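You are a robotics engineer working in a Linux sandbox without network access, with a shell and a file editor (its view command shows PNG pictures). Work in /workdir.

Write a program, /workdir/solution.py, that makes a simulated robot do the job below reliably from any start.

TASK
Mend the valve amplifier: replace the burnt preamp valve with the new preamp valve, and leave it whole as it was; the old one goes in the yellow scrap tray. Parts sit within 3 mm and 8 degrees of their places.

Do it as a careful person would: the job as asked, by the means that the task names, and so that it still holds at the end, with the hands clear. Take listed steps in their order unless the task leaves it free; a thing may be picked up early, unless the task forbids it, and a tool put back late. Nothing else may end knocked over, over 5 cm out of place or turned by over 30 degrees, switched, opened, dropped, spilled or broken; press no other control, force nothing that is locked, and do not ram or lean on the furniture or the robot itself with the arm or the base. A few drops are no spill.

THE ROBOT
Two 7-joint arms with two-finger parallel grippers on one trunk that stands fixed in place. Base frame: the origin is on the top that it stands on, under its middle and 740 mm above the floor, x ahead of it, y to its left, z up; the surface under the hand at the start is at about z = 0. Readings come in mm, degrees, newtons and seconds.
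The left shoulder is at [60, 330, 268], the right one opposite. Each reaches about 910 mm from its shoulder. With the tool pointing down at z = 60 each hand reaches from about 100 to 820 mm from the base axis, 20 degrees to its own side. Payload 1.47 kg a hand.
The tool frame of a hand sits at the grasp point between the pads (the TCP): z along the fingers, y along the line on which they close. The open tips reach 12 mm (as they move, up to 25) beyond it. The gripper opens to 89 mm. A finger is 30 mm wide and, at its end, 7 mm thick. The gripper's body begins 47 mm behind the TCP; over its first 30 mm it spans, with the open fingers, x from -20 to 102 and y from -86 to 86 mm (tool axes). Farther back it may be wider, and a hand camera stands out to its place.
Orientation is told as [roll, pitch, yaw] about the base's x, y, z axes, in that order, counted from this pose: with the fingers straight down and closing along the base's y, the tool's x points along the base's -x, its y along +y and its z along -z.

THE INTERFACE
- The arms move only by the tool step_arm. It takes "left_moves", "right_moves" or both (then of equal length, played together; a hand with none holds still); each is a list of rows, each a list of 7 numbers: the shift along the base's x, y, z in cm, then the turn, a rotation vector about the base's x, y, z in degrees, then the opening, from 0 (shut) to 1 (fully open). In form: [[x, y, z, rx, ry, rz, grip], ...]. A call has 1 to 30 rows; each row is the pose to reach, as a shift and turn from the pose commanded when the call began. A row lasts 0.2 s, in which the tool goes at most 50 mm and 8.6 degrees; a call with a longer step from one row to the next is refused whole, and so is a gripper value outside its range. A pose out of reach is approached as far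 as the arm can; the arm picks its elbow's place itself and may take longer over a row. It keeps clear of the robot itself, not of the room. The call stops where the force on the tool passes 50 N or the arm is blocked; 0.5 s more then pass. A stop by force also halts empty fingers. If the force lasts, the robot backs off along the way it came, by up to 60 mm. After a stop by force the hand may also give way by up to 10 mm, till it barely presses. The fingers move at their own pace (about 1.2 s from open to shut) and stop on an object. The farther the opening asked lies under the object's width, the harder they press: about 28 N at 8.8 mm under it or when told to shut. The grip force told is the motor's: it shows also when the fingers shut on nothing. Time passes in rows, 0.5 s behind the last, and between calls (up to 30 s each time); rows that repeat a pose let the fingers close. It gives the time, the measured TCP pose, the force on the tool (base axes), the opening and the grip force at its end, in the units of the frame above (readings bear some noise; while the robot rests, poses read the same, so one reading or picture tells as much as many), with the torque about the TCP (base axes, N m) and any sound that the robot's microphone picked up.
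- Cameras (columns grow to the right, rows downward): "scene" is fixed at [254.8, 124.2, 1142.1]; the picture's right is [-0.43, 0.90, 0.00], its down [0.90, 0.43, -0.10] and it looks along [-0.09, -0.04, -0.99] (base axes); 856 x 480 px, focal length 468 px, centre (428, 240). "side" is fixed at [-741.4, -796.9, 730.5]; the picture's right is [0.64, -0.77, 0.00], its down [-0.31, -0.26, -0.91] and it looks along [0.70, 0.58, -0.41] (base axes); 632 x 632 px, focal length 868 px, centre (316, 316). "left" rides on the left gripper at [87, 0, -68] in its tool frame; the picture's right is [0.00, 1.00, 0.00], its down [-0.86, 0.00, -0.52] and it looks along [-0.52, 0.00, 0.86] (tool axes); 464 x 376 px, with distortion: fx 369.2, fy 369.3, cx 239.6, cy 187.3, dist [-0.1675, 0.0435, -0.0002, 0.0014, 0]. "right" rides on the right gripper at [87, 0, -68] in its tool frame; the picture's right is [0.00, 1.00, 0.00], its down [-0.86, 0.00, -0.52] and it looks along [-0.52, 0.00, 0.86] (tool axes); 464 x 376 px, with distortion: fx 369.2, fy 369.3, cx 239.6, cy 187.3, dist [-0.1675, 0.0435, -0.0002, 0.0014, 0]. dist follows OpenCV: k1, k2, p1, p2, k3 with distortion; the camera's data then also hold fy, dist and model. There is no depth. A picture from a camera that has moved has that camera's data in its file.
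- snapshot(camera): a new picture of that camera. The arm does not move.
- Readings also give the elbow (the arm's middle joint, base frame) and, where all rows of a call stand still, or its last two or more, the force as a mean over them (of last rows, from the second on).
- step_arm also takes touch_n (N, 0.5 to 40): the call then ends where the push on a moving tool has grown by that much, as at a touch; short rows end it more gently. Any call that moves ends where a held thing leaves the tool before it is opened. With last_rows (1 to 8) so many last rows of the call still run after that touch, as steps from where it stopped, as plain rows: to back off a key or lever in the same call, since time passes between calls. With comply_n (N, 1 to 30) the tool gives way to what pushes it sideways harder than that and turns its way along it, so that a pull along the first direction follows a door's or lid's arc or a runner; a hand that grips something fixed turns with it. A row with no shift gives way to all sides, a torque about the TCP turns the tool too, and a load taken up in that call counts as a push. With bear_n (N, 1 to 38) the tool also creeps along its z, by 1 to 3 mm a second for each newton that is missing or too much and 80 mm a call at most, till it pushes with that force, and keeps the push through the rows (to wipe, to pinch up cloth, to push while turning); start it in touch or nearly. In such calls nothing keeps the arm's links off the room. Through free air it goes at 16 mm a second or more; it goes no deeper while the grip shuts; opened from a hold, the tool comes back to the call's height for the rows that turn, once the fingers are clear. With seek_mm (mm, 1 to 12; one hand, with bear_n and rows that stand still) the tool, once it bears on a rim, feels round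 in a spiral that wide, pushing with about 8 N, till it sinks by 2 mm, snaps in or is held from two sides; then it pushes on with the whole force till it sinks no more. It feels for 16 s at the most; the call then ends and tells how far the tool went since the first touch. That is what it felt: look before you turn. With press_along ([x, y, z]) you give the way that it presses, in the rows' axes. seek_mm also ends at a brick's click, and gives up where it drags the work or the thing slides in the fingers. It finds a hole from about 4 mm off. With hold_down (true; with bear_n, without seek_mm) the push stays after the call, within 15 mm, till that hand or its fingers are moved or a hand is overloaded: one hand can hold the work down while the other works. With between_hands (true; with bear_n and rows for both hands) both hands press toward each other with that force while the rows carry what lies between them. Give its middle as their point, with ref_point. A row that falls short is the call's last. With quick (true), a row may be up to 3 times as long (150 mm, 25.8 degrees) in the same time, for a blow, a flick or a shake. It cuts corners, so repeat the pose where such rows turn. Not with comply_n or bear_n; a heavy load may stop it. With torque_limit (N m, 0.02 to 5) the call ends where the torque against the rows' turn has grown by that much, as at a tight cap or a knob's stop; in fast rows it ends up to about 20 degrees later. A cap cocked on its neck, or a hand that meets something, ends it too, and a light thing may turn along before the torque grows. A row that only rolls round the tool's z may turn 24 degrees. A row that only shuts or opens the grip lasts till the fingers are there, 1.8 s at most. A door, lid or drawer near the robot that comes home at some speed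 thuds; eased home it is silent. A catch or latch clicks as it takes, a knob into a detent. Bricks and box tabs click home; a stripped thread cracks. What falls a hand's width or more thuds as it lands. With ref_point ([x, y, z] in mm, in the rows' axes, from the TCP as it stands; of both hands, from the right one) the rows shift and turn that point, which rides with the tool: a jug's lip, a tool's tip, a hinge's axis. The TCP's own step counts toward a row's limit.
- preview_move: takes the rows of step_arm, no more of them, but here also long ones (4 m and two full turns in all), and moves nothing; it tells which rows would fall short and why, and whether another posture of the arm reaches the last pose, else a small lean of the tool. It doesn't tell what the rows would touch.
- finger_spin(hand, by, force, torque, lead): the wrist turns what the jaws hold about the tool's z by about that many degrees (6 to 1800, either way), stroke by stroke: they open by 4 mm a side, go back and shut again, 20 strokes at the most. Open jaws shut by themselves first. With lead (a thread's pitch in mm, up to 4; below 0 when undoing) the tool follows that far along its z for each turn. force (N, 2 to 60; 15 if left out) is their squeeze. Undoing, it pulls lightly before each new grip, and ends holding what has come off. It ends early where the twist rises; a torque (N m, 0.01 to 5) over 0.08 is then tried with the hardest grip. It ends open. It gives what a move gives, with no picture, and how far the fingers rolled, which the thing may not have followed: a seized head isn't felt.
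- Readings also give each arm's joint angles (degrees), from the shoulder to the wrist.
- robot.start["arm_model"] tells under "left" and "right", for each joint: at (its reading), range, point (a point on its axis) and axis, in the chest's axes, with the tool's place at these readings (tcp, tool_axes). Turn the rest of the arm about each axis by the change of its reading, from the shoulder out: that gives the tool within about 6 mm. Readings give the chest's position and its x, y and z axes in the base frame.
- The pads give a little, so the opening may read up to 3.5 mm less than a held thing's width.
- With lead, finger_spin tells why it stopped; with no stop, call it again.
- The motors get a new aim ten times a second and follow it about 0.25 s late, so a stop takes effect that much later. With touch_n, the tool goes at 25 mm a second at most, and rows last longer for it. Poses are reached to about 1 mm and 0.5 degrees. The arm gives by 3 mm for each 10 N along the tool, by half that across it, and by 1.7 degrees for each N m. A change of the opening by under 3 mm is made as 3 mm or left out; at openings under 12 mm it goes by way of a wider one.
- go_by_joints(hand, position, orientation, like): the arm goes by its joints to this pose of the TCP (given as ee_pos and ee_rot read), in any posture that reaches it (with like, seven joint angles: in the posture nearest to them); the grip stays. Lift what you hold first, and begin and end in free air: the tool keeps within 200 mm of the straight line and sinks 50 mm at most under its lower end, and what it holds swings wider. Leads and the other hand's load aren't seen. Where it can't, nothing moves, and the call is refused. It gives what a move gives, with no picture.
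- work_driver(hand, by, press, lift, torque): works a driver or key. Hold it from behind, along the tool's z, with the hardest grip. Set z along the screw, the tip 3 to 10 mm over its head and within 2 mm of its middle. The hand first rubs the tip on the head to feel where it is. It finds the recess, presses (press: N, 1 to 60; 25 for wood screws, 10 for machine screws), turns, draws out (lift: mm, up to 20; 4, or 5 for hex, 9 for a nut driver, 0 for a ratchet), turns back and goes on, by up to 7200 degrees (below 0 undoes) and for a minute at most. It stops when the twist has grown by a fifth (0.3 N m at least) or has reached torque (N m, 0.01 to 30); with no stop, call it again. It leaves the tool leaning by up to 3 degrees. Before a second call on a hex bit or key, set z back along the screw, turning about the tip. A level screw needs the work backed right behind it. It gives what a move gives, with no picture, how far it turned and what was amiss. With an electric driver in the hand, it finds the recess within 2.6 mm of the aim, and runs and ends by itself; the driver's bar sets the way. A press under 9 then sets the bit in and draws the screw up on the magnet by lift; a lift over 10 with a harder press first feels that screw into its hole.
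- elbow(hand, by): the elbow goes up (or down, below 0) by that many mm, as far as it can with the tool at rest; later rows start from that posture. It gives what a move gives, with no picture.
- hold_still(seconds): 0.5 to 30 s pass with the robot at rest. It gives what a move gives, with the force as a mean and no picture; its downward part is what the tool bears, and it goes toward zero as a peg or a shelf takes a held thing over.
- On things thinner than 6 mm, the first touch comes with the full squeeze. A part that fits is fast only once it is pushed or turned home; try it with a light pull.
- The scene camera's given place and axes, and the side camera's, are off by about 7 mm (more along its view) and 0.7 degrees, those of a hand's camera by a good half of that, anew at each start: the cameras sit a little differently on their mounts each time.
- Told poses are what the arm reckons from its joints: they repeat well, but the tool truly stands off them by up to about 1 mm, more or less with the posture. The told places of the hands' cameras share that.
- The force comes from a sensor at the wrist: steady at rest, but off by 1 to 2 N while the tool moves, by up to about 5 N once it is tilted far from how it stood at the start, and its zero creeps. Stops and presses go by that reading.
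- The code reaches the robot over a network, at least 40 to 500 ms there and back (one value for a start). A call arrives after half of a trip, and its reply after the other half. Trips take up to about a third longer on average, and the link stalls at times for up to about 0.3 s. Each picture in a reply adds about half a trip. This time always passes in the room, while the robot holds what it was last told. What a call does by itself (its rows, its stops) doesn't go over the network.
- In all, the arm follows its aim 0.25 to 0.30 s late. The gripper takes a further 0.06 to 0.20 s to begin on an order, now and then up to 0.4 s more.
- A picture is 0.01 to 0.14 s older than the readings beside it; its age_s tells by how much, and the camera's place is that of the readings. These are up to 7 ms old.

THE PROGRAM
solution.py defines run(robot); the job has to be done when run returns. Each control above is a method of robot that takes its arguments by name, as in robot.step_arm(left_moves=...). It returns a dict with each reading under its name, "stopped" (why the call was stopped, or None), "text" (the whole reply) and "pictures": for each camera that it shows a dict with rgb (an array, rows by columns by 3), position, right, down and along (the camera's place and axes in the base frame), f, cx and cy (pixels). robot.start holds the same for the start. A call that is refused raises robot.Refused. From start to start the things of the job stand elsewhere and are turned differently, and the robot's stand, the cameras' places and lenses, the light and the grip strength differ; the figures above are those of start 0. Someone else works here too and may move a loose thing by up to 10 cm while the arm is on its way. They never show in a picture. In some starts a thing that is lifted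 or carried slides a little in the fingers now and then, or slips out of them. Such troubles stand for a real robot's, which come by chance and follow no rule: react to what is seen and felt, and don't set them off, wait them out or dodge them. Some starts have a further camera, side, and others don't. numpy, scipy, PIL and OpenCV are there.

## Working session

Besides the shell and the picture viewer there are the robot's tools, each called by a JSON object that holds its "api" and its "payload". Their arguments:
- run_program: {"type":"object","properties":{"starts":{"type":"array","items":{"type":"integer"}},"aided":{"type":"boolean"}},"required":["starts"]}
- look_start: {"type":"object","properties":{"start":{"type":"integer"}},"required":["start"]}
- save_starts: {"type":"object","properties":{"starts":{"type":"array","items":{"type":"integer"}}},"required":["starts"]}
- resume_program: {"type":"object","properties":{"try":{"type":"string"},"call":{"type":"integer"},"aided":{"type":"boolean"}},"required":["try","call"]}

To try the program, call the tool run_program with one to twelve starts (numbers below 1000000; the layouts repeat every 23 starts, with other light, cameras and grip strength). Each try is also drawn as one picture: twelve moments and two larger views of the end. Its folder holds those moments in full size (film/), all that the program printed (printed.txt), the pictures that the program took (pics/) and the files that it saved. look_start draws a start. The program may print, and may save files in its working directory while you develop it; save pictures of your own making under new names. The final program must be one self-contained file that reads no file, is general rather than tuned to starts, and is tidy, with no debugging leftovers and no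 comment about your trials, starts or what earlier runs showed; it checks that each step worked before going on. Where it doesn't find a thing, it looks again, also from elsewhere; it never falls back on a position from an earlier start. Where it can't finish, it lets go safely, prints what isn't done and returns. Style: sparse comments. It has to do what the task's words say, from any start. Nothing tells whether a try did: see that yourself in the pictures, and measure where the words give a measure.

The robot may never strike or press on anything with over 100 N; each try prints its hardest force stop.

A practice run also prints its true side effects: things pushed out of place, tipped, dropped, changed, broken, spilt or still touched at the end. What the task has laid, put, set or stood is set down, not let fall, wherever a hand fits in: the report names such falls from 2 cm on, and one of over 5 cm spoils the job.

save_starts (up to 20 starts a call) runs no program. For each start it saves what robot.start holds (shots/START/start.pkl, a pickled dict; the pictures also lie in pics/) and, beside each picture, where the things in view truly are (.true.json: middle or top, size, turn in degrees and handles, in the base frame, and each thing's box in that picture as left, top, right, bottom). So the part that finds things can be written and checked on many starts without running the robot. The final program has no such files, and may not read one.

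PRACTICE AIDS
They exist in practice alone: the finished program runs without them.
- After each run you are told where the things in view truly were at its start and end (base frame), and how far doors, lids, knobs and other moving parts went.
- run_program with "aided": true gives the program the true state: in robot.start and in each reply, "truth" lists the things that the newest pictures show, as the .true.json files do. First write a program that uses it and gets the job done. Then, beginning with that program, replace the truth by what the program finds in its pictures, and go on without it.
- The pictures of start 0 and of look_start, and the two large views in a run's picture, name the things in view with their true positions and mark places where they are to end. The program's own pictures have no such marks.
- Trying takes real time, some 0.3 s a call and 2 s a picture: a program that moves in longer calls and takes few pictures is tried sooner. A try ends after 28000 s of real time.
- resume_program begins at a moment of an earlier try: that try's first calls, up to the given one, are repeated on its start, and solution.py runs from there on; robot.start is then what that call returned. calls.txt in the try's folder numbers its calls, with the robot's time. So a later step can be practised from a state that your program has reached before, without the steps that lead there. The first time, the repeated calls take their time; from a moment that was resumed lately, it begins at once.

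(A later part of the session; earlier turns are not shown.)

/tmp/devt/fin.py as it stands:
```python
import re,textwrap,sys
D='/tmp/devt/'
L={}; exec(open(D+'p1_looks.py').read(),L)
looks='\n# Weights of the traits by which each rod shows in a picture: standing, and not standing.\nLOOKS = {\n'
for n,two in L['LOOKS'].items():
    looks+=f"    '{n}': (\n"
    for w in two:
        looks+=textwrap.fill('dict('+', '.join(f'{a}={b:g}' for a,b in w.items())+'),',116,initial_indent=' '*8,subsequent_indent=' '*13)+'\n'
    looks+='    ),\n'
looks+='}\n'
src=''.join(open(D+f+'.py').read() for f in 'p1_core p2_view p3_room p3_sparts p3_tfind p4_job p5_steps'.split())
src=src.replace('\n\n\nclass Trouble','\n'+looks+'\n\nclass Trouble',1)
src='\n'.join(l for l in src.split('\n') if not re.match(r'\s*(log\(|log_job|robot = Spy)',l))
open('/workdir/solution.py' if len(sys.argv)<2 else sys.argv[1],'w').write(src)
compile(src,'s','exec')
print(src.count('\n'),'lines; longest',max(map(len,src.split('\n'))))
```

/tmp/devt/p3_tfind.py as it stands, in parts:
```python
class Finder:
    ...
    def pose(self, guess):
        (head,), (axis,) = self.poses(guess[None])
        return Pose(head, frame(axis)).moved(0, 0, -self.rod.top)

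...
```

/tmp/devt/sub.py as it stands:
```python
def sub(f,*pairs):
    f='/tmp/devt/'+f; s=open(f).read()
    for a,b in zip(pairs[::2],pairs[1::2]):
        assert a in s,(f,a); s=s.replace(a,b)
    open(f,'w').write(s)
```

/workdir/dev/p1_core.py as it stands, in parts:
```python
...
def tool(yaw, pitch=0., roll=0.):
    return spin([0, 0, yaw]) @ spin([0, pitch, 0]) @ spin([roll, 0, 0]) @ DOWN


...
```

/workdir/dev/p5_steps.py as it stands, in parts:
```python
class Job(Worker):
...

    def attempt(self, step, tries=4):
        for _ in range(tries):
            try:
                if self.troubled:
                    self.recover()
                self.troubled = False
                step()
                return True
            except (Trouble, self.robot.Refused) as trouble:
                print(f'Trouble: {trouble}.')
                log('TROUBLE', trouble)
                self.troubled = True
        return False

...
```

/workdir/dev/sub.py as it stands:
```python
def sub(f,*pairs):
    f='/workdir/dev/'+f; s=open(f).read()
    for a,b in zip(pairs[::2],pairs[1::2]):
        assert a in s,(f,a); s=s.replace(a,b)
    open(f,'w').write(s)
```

```bash
cd /workdir/dev; cat p3_sparts.py p2_view.py; cut -c1-200 p1_looks.py
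```

```text
class Part:
    """A thing of the job; its pose is that of the middle of its foot, with z toward its head."""
    FLOOR = 65
    # How far it may be off (mm along, degrees about x, y, z): where it rests, once gripped, after a carry, at home.
    RESTING, GRIPPED, CARRIED, SEATED = [3, 3, 0, 0, 0, 0], [2, .3, 0, 0, 0, 0], [1.5, .3, 3, 1, 4, 0], [.4, .4, 4, 0, 0, 0]

    def __init__(self, name, width, boxes):
        self.name, self.width, self.span, self.boxes = name, width, width, np.array(boxes, float)
        self.length = self.boxes[..., 2].max()
        self.pose, self.lost, self.marked = Pose(), False, False

    def points(self, step, margin=0):
        return np.concatenate([box_points(low - margin, high + margin, step) for low, high in self.boxes])

    def middle(self):
        return self.pose([0, 0, self.length / 2])

    def upright(self):
        return self.pose.R[2, 2] > .985

    def refit(self, views, spread, pivot=None, reaches=NEAR):
        """The pose that fits the views, free by spread in the pivot's axes, and the share of the outline that shows."""
        pivot = pivot or Pose(self.pose([0, 0, self.length]))
        pose = lambda x: pivot @ Pose(x[:3], spin(x[3:])) @ pivot.inverse() @ self.pose
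        x, share = fit(views, lambda x, view: self.outline(pose(x), view), np.zeros(6), np.add(spread, .01), reaches)
        log('refit', self.name, len(views), x, share)
        return pose(x), share


class Amplifier(Part):
    """Its frame lies on the table under the middle socket, x toward the back, y toward the preamp socket."""
    HALF, BACK, SOCKET = (70.5, 139.5), 29.5, 56

    def __init__(self):
        super().__init__('amplifier', 141, [([-41, -139.5, 0], [100, 139.5, DECK])])

    def outline(self, pose, view):
        chassis = block_outline(pose.moved(self.BACK, 0), self.HALF, [0, 0, DECK, 0], DECK, view, 14)
        return [(side, REDDER) for side in chassis] + [(pose(circle([71.5, -7.7, 111.4], UP, 13.9)), LIGHTER)]

    def heights(self, room):
        at = self.pose.moved
        blocks = [(self.BACK, 0, self.HALF, DECK), (-48, 19, (9, 36), 45), (71.5, 80, (23, 36), 119), (72, -88, (21, 27), 112)]
        discs = [(71.5, -7.7, 14, 112), (0, 101, 4, 80), (0, -101, 4, 80),
                 (0, 0, 3, 136), (0, 0, 10, 131), (0, -56, 3, 128), (0, -56, 10, 123)]
        return ([room.block(at(x, y), half, z) for x, y, half, z in blocks]
                + [room.disc(at(x, y).p, radius, z) for x, y, radius, z in discs])


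class Socket(Part):
    def __init__(self):
        super().__init__('socket', 23, [([-11, -11, 0], [11, 11, 8.3])])
        self.empty = False

    def outline(self, pose, view):
        mark = [(pose.moved(-19, 0)(side), LIGHTER) for side in rectangle((4.2, 1.7), .3, 5)]
        rims = [(pose(circle(UP * self.length, UP, radius)), side * LIGHTER) for radius, side in ((11.3, 1), (6.3, -1))]
        return mark + rims * self.empty


class Cage(Part):
    ROOF, GRIP, PUSH, FLOOR = 87, 116, 22, 15
    LYING = Pose([-55, 0, 33], spin([0, 90, 0]))
    RESTING, GRIPPED, CARRIED, SEATED = [3, 3, 0, 0, 0, 4], [2, .3, 0, 0, 0, 1], [1.5, .3, 3, 1, 4, 8], [.4, .4, 4, 0, 0, 2]

    def __init__(self):
        super().__init__('cage', 12, [([-33, -92, 0], [33, 92, self.ROOF]), ([-14, -111, 0], [14, 111, 4]),
                                      ([-6, -25, self.ROOF], [6, 25, 110])])

    def outline(self, pose, view):
        if pose.R[2, 2] > .7:
            handle, top = block_outline(pose, (6, 25), self.ROOF + .5, 109.3, view), rectangle((32.8, 92), self.ROOF, 16)
        else:
            pose = (pose @ self.LYING.inverse()).moved(-11.5, 0)
            handle, top = block_outline(pose.moved(55, 0), (11, 25), 27, 39, view), rectangle((43.5, 92), 65.8, 16)
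        return [(side, WARMER) for side in handle] + [(pose(side), None) for side in top]

    def grasps(self):
        """Lying on its side, it is taken by the ends of the handle to be stood up, or by a tab to be moved clear."""
        if self.upright():
            return [(0, self.width, self.pose([0, 0, self.GRIP]), self.pose.R @ tool(90))]
        flat = self.pose @ self.LYING.inverse()
        tabs = product(flat([[-53, -111, 56], [-53, 111, 56]]), (flat.R @ tool(-90), flat.R @ tool(90)))
        return [(0, 50, flat([62, 0, 37]), flat.R @ tool(0, 60))] + [(600 - 90 * T[1, 0] - p[1] / 4, 4, p, T) for p, T in tabs]


class Rod(Part):
    """A round part whose straight shank ends at the height top; base is the radius that it stands on."""

    def __init__(self, name, width, length, top, shank, base):
        super().__init__(name, width, [([-width / 2, -width / 2, 0], [width / 2, width / 2, length])])
        self.top, self.shank, self.base = top, shank, base
        self.domed, self.looks = top < length, LOOKS[name]

    def points(self, step, margin=0):
        points = super().points(step, margin)
        points[:, :2] /= np.maximum(np.linalg.norm(points[:, :2], axis=1, keepdims=True) / (self.width / 2 + margin), 1)
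        return points

    def grasps(self):
        """Cost, width, place and axes of each grip; it is cheap to hold a rod so that it can be stood up."""
        options, shank = [], self.pose(np.arange(10, self.length - 12)[:, None] * UP)
        corners = np.concatenate([box_points(low, high, 300) for low, high in hand_boxes(self.width + 14)])
        leans = 0, -12, -24, -36, -46, -60, -75, -90, 15, 30, 45, 58, 68, 90
        for lean, yaw in product(leans, range(0, 360, 15 if self.upright() else 6)):
            T = self.pose.R @ tool(yaw, lean)
            tilt = np.degrees(np.arccos(np.clip(-T[2, 2], -1, 1)))
            if tilt > 50 or abs(T[2, 1]) > .45:
                continue
            cost = np.hypot(lean, tilt) + 40 * abs(T[2, 1]) + self.marked * min(abs(yaw - 180) / 10, 6)
            for down, back in product((20, 31), (14, 17, 20, 21.5, 23, 26, 29)):
                p = self.pose([0, 0, self.length - down]) - T[:, 2] * back
                x, _, z = ((shank - p) @ T).T
                covered = ((abs(x) < 14) & (z < 21.8) & (z > -10)).sum()
                stands = (self.pose.inverse() @ Pose(p, T))(corners)[:, 2].min() > 4
                if covered >= 12:
                    options.append((cost + 100 * (not stands) + down / 3 + back / 2 + max(15 - covered, 0), self.width, p, T))
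        for turn, lean in product((90, -90), (0, 10, -10, 20, -20, 30, -30)) if abs(self.pose.R[2, 2]) < .2 else ():
            T = tool(bearing(self.pose.R[:, 2]) + turn, lean)
            options += [(240 + abs(lean) + back, self.length, self.middle() - T[:, 2] * back, T) for back in (15, 17, 19)]
        return options


class Shield(Rod):
    GRIP, PUSH = 51, 20

    def __init__(self):
        super().__init__('shield', 26, 57, 57, 57, 13)

    def outline(self, pose, view):
        return [(pose(circle(UP * self.length, UP, radius)), colour) for radius, colour in ((13.1, None), (5.5, -LIGHTER))]


class Valve(Rod):
    """Once it is marked, its x axis points to the red stripe."""
    GRIP, PUSH, SKIN = 48, 16, 10.7
    GRIPPED, CARRIED, SEATED = [2, 0, 0, 0, 0, 6], [0, 0, 3, 0, 0, 6], [0, 0, 4, 0, 0, 6]

    def __init__(self, name):
        super().__init__(name, 21, 54, 39.5, 32, 6)

    def outline(self, pose, view):
        stripe = pose @ Pose([self.SKIN, 0, 16], spin([0, 90, 0]))
        return [(stripe(side), REDDER) for side in rectangle((8.5, 1.25), 0, 6)]

    def find_stripe(self, views, room):
        """Turns the pose toward the narrow red ridge on the glass, if the views show one."""
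        normals = circle(0, UP, 1, 180) @ frame(UP)
        skin = self.pose(self.SKIN * normals[:, None] + np.linspace(11, 21, 6)[:, None] * UP)
        ridges = []
        for view in views:
            uv = view.pixel(skin)
            red = sample(np.float32(view.hue[..., 0]), uv)
            ridge = np.median(red - np.maximum(np.roll(red, 8, 0), np.roll(red, -8, 0)), 1)
            facing = normals @ self.pose.R.T @ unit(view.eye - self.middle())
            seen = (sample(view.clear, uv).min(1) > .5) & room.in_sight(view.eye, skin[:, 2])
            ridges.append(ndimage.gaussian_filter1d(ridge, 1.5, mode='wrap') * seen * np.clip(5 * facing, 0, 1))
        turn = np.max(ridges, 0).argmax()
        log('stripe', np.max(ridges, 1), 2 * turn)
        self.marked = np.max(ridges) > .15
        if self.marked:
            self.pose = self.pose.moved(0, 0, 0, 2 * turn)
        return self.marked


def line(a, b, n=10):
    return np.linspace(np.array(a, float), np.array(b, float), n)


def thin_out(poses, step):
    """Keeps as few poses as make rows of a step's length without cutting corners."""
    points, kept = np.array([p for p, _ in poses]), [0]
    for i in range(2, len(poses)):
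        run = points[kept[-1]:i + 1] - points[kept[-1]]
        length, turn = np.linalg.norm(run[-1]), np.linalg.norm(rotvec(poses[i][1] @ poses[kept[-1]][1].T))
        if length > step or turn > 8 or np.linalg.norm(np.cross(run, run[-1]), axis=1).max() > 3 * length:
            kept.append(i - 1)
    return [poses[i] for i in kept[1:]]


def frame(axis):
    """Axes, as columns, whose z is the given direction and whose y is level."""
    level = unit(np.cross(UP, axis) + [1e-9, 2e-9, 0])
    return np.c_[np.cross(level, axis), level, axis]


def circle(centre, axis, radius, n=28):
    angle = np.arange(n) * 2 * np.pi / n
    return centre + radius * np.c_[np.cos(angle), np.sin(angle)] @ frame(axis)[:, :2].T


def rectangle(half, heights, n=9):
    """The four sides, anticlockwise from the one toward +x, each at its own height."""
    corners = np.array([[1, -1], [1, 1], [-1, 1], [-1, -1], [1, -1]]) * half
    return [line([*corners[i], z], [*corners[i + 1], z], n + 2)[1:-1] for i, z in enumerate(np.broadcast_to(heights, 4))]


def block_outline(pose, half, low, top, view, n=9):
    """What bounds a block seen from above: a side's lower edge if it faces the eye, else its upper edge."""
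    eye = pose.inverse()(view.eye)[:2]
    return [pose(side) for side in rectangle(half, np.where(np.r_[eye, -eye] > np.r_[half, half], low, top), n)]


def sample(image, uv):
    flat = np.float32(uv).reshape(-1, 1, 2)
    parts = [cv2.remap(image, flat[i:i + 32000], None, cv2.INTER_LINEAR, borderMode=cv2.BORDER_CONSTANT)
             for i in range(0, len(flat), 32000)]
    return np.concatenate(parts).reshape(uv.shape[:-1] + image.shape[2:])


def tip_reach(opening):
    return np.interp(opening, [0, 20, 42, 65, OPEN], [25.3, 25.6, 24.2, 20, 12])


def hand_boxes(opening):
    """The hand as boxes (low corner, high corner) in tool axes; the first six are the fingers."""
    y, z = opening / 2, tip_reach(opening)
    finger = [([-16, y, z - 42], [16, y + 7.5, z]), ([-9, y, z - 45], [9, y + 13, z - 12]),
              ([-21, y + 3, z - 58], [21, y + 22, z - 36])]
    links = [([-19, y + 3, z - 66], [19, y + 34, z - 52]), ([-19, 10, -68], [19, y + 46, z - 64])]
    mirror = lambda boxes: [([a[0], -b[1], a[2]], [b[0], -a[1], b[2]]) for a, b in boxes]
    body = [([-25, -55, -110], [25, 55, -47]), ([-38, -45, -300], [45, 45, -75]), ([-58, -18, -125], [0, 18, -85]),
            ([40, -20, -115], [75, 20, -85]), ([75, -16, -105], [113, 16, -68])]
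    return np.array(finger + mirror(finger) + links + mirror(links) + body, float)


def box_points(low, high, step):
    axes = [np.linspace(a, b, int((b - a) / step) + 2) for a, b in zip(low, high)]
    points = np.stack(np.meshgrid(*axes), -1).reshape(-1, 3)
    return points[((points == low) | (points == high)).any(1)]


def camera_axes(picture):
    return np.array([picture[key] for key in ('right', 'down', 'along')], float).T


def light_and_hue(rgb):
    logs = np.log(np.float32(rgb) + 10)
    return logs @ np.float32(LIGHTER), logs[..., ::2] - logs[..., 1:2]


class View:
    """A hand-camera picture, taken at the tool pose p, T; mount is the camera's place and axes on the tool."""

    def __init__(self, picture, p, T, mount, opening, grey=0.):
        self.K = np.array([[picture['f'], 0, picture['cx']], [0, picture.get('fy', picture['f']), picture['cy']], [0, 0, 1]])
        self.dist = np.array(picture.get('dist', np.zeros(5)), float)
        self.p, self.T, self.opening = p, T, opening
        self.eye, self.axes = p + T @ mount[0], T @ mount[1]
        self.rgb = cv2.GaussianBlur(np.float32(picture['rgb']), (0, 0), .7)
        self.light, self.hue = light_and_hue(self.rgb)
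        self.hue -= grey
        self.clear = np.ones_like(self.light)
        for low, high in hand_boxes(opening)[:6]:
            corners = self.pixel(self.p + box_points(low, high, 15) @ self.T.T)
            cv2.fillConvexPoly(self.clear, cv2.convexHull(np.int32(corners.round())), 0)
        self.clear = cv2.erode(self.clear, np.ones((5, 5)), borderValue=0)

    def pixel(self, points):
        x, y, z = np.moveaxis((points - self.eye) @ self.axes, -1, 0)
        x, y = x / np.maximum(z, 1), y / np.maximum(z, 1)
        k1, k2, p1, p2, k3 = self.dist
        r = np.minimum(x * x + y * y, 1.2)
        scale = 1 + r * (k1 + r * (k2 + r * k3)) + 2 * (p1 * y + p2 * x)
        return np.stack([x * scale + p2 * r, y * scale + p1 * r], -1) * self.K.diagonal()[:2] + self.K[:2, 2]

    def on_plane(self, uv, z):
        flat = cv2.undistortPoints(np.float64(uv).reshape(-1, 1, 2), self.K, self.dist)[:, 0]
        rays = np.c_[flat, np.ones(len(flat))] @ self.axes.T
        return self.eye + rays * (z - self.eye[2]) / np.minimum(rays[:, 2:], -.05)

    def mask(self, colour):
        red, blue = self.hue[..., 0], self.hue[..., 1]
        return {'red': (red > .13) & (blue > -.15), 'wood': (red > .05) & (blue < -.18) & (blue > -.5),
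                'yellow': (red > .05) & (blue < -.48), 'green': red < -.25,
                'grey': (abs(red) < .09) & (abs(blue) < .14)}[colour]

    def edges(self, uv, colour, reach):
        """The strongest edge across each point of a curve; colour, if known, is what grows toward its left."""
        normals = unit(np.gradient(uv, axis=0))[:, ::-1] * [1, -1]
        steps = np.arange(-reach - 1, reach + 1.1, .5)
        across = uv[:, None] + steps[:, None] * normals[:, None]
        profile = np.sqrt(sample(self.rgb, across))
        change = profile[:, 2:] - profile[:, :-2]
        strength = np.sqrt((change ** 2).mean(-1)) if colour is None else change @ colour
        best = strength[:, 1:-1].argmax(1) + 1
        before, peak, after = (strength[np.arange(len(uv)), best + i] for i in (-1, 0, 1))
        shift = steps[best + 1] + np.clip((after - before) / 4 / np.maximum(2 * peak - before - after, 1e-6), -.3, .3)
        seen = sample(self.clear, across[:, 2:-2]).min(1) > .5
        weight = np.clip(peak / .3 - .25, 0, 1) * (peak >= np.maximum(before, after))
        return normals, uv + shift[:, None] * normals, weight * seen, seen


def fit(views, outline, guess, spread, reaches=NEAR):
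    """Pulls a model's outline onto the edges in the pictures; also tells the share of it that met an edge."""
    guess = x = np.array(guess, float)
    trace = lambda x: [(view, view.pixel(points), colour) for view in views for points, colour in outline(x, view)]
    for reach in reaches:
        found = [view.edges(uv, colour, reach) for view, uv, colour in trace(x)]
        normals, targets, weights, seen = map(np.concatenate, zip(*found))
        gaps = lambda x: ((np.concatenate([uv for _, uv, _ in trace(x)]) - targets) * normals).sum(1)
        gap, step = gaps(x), np.zeros(len(x))
        J = np.array([gaps(x + nudge) - gap for nudge in np.diag(spread) / 100]).T * 100
        for _ in range(6):
            JW = J.T * weights / (1 + (4 * (gap + J @ step) / reach) ** 2)
            step = -np.linalg.solve(JW @ J + np.eye(len(x)), JW @ gap + (x - guess) / spread)
        x = x + step * spread
    return x, (weights * (abs(gaps(x)) < 1)).sum() / max(seen.sum(), len(seen) / 2)


def measure_mount(pictures, told):
    """Where the camera really sits on the hand, from the outline of the open fingers."""
    mean = dict(pictures[0], rgb=np.mean([np.sqrt(np.float32(picture['rgb'])) for picture in pictures], 0) ** 2)
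    view = View(mean, np.zeros(3), np.eye(3), told, OPEN)
    view.clear[1:-1, 1:-1] = 1
    edges = [line([15.4, 6.9, -5], [15.4, 6.9, 8]), line([15.4, 5.3, 10.8], [15.4, 3, 10.8], 6),
             line([11, 0, 11.85], [-11, 0, 11.85]), line([-14.9, 0, 7], [-14.9, 0, -3], 6)]
    mount = lambda x: (told[0] + x[:3], spin(x[3:]) @ told[1])

    def outline(x, view):
        eye, axes = mount(x)
        return [(told[0] + ((edge + [0, OPEN / 2, 0]) * [1, side, 1] - eye) @ axes @ told[1].T, -side * LIGHTER)
                for side in (1, -1) for edge in edges]

    for shift in [(0, 0, 0), *product((7, -7), repeat=3), *product((13, -13), repeat=3)]:
        x, share = fit([view], outline, [*shift, 0, 0, 0], [8, 8, 8, .4, .4, .4], (30, 22, 15, 10, 6, 3, 2, 2))
        if share > .8:
            return mount(x)
    raise Trouble('the fingers are not to be seen')


LOOKS = {
    'new valve': (dict(busy_cap=4.8, busy_body=1.3, busy_ground=-4, tint=-6.9, band=-1.5, core=0.5, sharp_side=3.5, dark_head=4.6, sharp_head=5.3, dark_foot=-3.2, sharp_foot=5.7, dark_neck=2.5, sharp_
                  dict(busy_cap=5.6, busy_body=-0.4, busy_ground=-1.3, tint=-4.7, cap=1.3, core=1.2, sharp_side=0.6, dark_head=4, sharp_head=3.5, dark_foot=0.7, sharp_foot=3.8, dark_neck=-0.3, sharp_n
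    'burnt valve': (dict(tint=1.4, cap=2.2, band=-1.9, core=-0.9, sharp_side=1.2, dark_head=-2.7, sharp_head=0.9, sharp_foot=1.3, dark_neck=-1.5, rings=3, bias=-12.2),
                    dict(cap=1.4, band=-3.4, dark_side=2.1, sharp_side=2.8, dark_head=-3.8, sharp_head=1.4, sharp_foot=1.7, dark_neck=-3, rings=-1.4, pip=-0.6, comb_cap=-1.8, busy_pins=0.9, busy_pip=1
    'shield': (dict(dark_side=-0.4, sharp_side=1.5, dark_head=-3.6, sharp_head=0.5, dark_neck=-3.8, sharp_neck=1.2, hole=5.2, streak=-0.5, bias=-11.1),
               dict(busy_body=1.5, tint=-0.8, cap=0.4, dark_side=-4.5, sharp_side=0.3, dark_head=-0.7, sharp_head=-1.5, dark_foot=-1.3, sharp_foot=3.2, dark_neck=0.8, sharp_neck=2.1, hole=4, mouth=5.7
```

```bash
cd /workdir/dev; tail -20 /tmp/train_v.txt; echo; tail -5 /tmp/train_s.txt; cat res.sh; cat mk.sh; cat fin.py; cat dbg.py
```

```text
24_41v81 far AWAY rival -3.0 [220.   2.  60.  44.  40.]
25_28v81 near102 AWAY rival -0.2 [117. -29.  60. -29.   0.]
25_28v81 far129 t42 3 2 3.2s OK  true -0.6 best 0.5 rival -1.3 err 2.8 ang 12 
25_28v81 far150 AWAY rival -0.5 [ 123. -129.    0.   -2.   80.]
32_217v73 far AWAY rival -2.5 [  45. -176.    0.   10.    0.]
32_223v74 far   t0 3 2 2.1s OK  true -1.1 best 0.2 rival -4.9 err 4.1 ang 0 
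33_225v74 far AWAY rival -2.6 [  53. -214.    0.    8.   90.]
33_225v74 near AWAY rival -3.0 [  24. -219.    0.  187.   90.]
33_226v102 far   t90 3 3 1.8s OK  true -0.4 best 0.3 rival -0.9 err 3.6 ang 1 
33_226v102 near  t90 4 4 2.6s OK  true -0.2 best -0.2 rival -2.1 err 2.1 ang 0 
33_235v112 far137 AWAY rival -2.6 [ 113. -131.    0.   81.   38.]
33_235v112 far171 AWAY rival 0.5 [ 115. -129.    0.   78.   37.]
33_235v112 far235 AWAY rival -0.1 [ 113. -130.    0.   82.   42.]
33_235v112 far267 AWAY rival -0.2 [ 124. -127.    0.    3.   77.]
33_235v112 far300 AWAY rival -2.6 [ 391. -161.    0.   85.   90.]
33_235v112 far335 AWAY rival -0.8 [ 113. -131.    0.   80.   36.]
33_235v112 far366 AWAY rival 2.1 [ 115. -128.    0.   -3.   37.]
33_235v112 far390 AWAY rival -3.0 [358. -43.   0. 282.  78.]
v up 193 {'busy_cap': 6.1, 'busy_body': 2.6, 'busy_ground': -6.2, 'tint': -9.4, 'band': -3.4, 'core': 1.1, 'sharp_side': 3.3, 'dark_head': 4.8, 'sharp_head': 6.3, 'dark_foot': -4.3, 'sharp_foot': 4.5, 'dark_neck': 4.3, 'sharp_neck': 7.8, 'rings': 1.8, 'pip': -0.4, 'comb_cap': 0.6, 'busy_pins': -1.3, 'busy_beyond': -1.2, 'stripe': -0.5, 'bias': -25.0}
v lying 127 {'busy_cap': 9.6, 'busy_body': -1.7, 'busy_ground': -2.0, 'tint': -4.5, 'cap': 2.7, 'band': -0.5, 'core': 2.6, 'dark_side': -1.9, 'sharp_side': 1.7, 'dark_head': 5.5, 'sharp_head': 1.1, 'dark_foot': 0.6, 'sharp_foot': 4.6, 'dark_neck': 0.6, 'rings': 10.0, 'pins': 1.7, 'comb_cap': 0.4, 'busy_pip': 5.0, 'busy_beyond': -2.8, 'dark_plate': -1.5, 'bright_pins': 1.6, 'stripe': 5.6, 'bias': -22.0}

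#!/bin/sh
cd /workdir/runs
for d in $1_*; do echo "$d $(tail -1 $d/printed.txt) | slips $(grep -c 'left the tool' $d/log.txt) | leant $(grep -c leant $d/log.txt) | $(grep TROUBLE $d/log.txt | cut -d'|' -f1 | cut -c9- | tr '\n' ';')"; done
#!/bin/bash
cd /workdir/dev; cat p1_*.py p2_view.py p3_*.py p4_job.py p5_steps.py dbg.py $1 > ../solution.py; python3 -m py_compile ../solution.py
import re,textwrap,sys
D='/workdir/dev/'
L={}; exec(open(D+'p1_looks.py').read(),L)
looks='\n# Weights of the traits by which each rod shows in a picture: standing, and not standing.\nLOOKS = {\n'
for n,two in L['LOOKS'].items():
    looks+=f"    '{n}': (\n"
    for w in two:
        looks+=textwrap.fill('dict('+', '.join(f'{a}={b:g}' for a,b in w.items())+'),',116,initial_indent=' '*8,subsequent_indent=' '*13)+'\n'
    looks+='    ),\n'
looks+='}\n'
src=''.join(open(D+f+'.py').read() for f in 'p1_core p2_view p3_room p3_sparts p3_tfind p4_job p5_steps'.split())
src=src.replace('\n\n\nclass Trouble','\n'+looks+'\n\nclass Trouble',1)
src='\n'.join(l for l in src.split('\n') if not re.match(r'\s*(log\(|log_job|robot = Spy)',l))
open('/workdir/solution.py' if len(sys.argv)<2 else sys.argv[1],'w').write(src)
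compile(src,'s','exec')
print(src.count('\n'),'lines; longest',max(map(len,src.split('\n'))))

import pickle as _pk
_D={}
def log(*a):
    if a[0]=='TAG': _D['spy'].tag='_'.join(a[1:]).replace(' ','_'); return
    if a[0] in('found','sight','off','refit','TROUBLE','stripe'): a=a+tuple(_truth(a))
    with open('log.txt','a') as f: print(*[np.round(x,2) if isinstance(x,(np.ndarray,float)) else x for x in a],file=f)
class Spy:
    def __init__(s,r): s.r=r; s.start=r.start; s.Refused=r.Refused; s.n=0; s.truth={}; s.tag=''; s.note(r.start); s.pics=[]; s.last=r.start; _D['spy']=s
    def note(s,o):
        for t in o.get('truth',[]): s.truth[t['name']+('_top' if 'top' in t else '')]=t
    def __getattr__(s,name):
        def call(**kw):
            s.n+=1
            try: o=getattr(s.r,name)(**kw)
            except s.Refused as e:
                log(s.n,name,'REFUSED',str(e)[:200]); raise
            s.note(o)
            opt={k:v for k,v in kw.items() if not k.endswith('_moves') and k not in('position','orientation','like','hand')}
            h='right' if 'right_moves' in kw or kw.get('hand')=='right' else 'left'
            if name=='snapshot':
                p=dict(o['pictures'][kw['camera']]); p.pop('rgb')
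                s.pics.append(dict(n=s.n,tag=s.tag,cam=kw['camera'],pic=p,truth=o.get('truth'),pos=s.last['left_ee_pos'],rot=s.last['left_ee_rot'],w=s.last['left_grip_width']))
                cv2.imwrite(f"v{s.n:03d}_{s.tag}.png",o['pictures'][kw['camera']]['rgb'][...,::-1])
                _pk.dump(s.pics,open('pics.pkl','wb'))
                log(s.n,'snap',s.tag)
            elif name=='preview_move':
                if 'every row is in reach' not in o['text']: log(s.n,'preview',o['text'][:120])
            else:
                s.last=o
                extra=[l[:150] for l in o['text'].split('\n') if not l.startswith(('left_','right_','time','chest','left joints allow','right joints allow'))]
                log(s.n,name[:4],h[0],'t',o['time'],o[h+'_ee_pos'],o[h+'_ee_rot'],'F',o[h+'_contact_force'],'M',o[h+'_moment'],'w',o[h+'_grip_width'],'J',[int(j) for j in o[h+'_joint angles']],opt or '',extra or '')
            return o
        return call

NAMES={'cage':'valve cage','shield':'valve shield','burnt':'burnt preamp valve','new':'new preamp valve','socket':'new preamp valve'}
def _truth(a):
    s=_D['spy']; t=s.truth.get(NAMES.get(s.tag.split('_')[0]))
    return ['| T',t['centre'],t['yaw'],t['tilt']] if t else []
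def log_job(job):
    _D['job']=job
    if 'hook' in globals(): hook(job)
```

```bash
cd /workdir/dev; kill 10786 13158; mkdir -p old/f; cp p*.py old/f/; python3 - <<'E'
from sub import sub
sub('p3_sparts.py',
"""            return [(0, self.width, self.pose([0, 0, self.GRIP]), self.pose.R @ tool(90))]
""",
"""            return [(90 - turn, self.width, self.pose([0, 0, self.GRIP]), self.pose.R @ tool(turn)) for turn in (90, -90)]
""")
sub('p5_steps.py','def attempt(self, step, tries=4):','def attempt(self, step, tries=6):')
E
./mk.sh ""; pgrep -af train2
```

```text
(no output)
```

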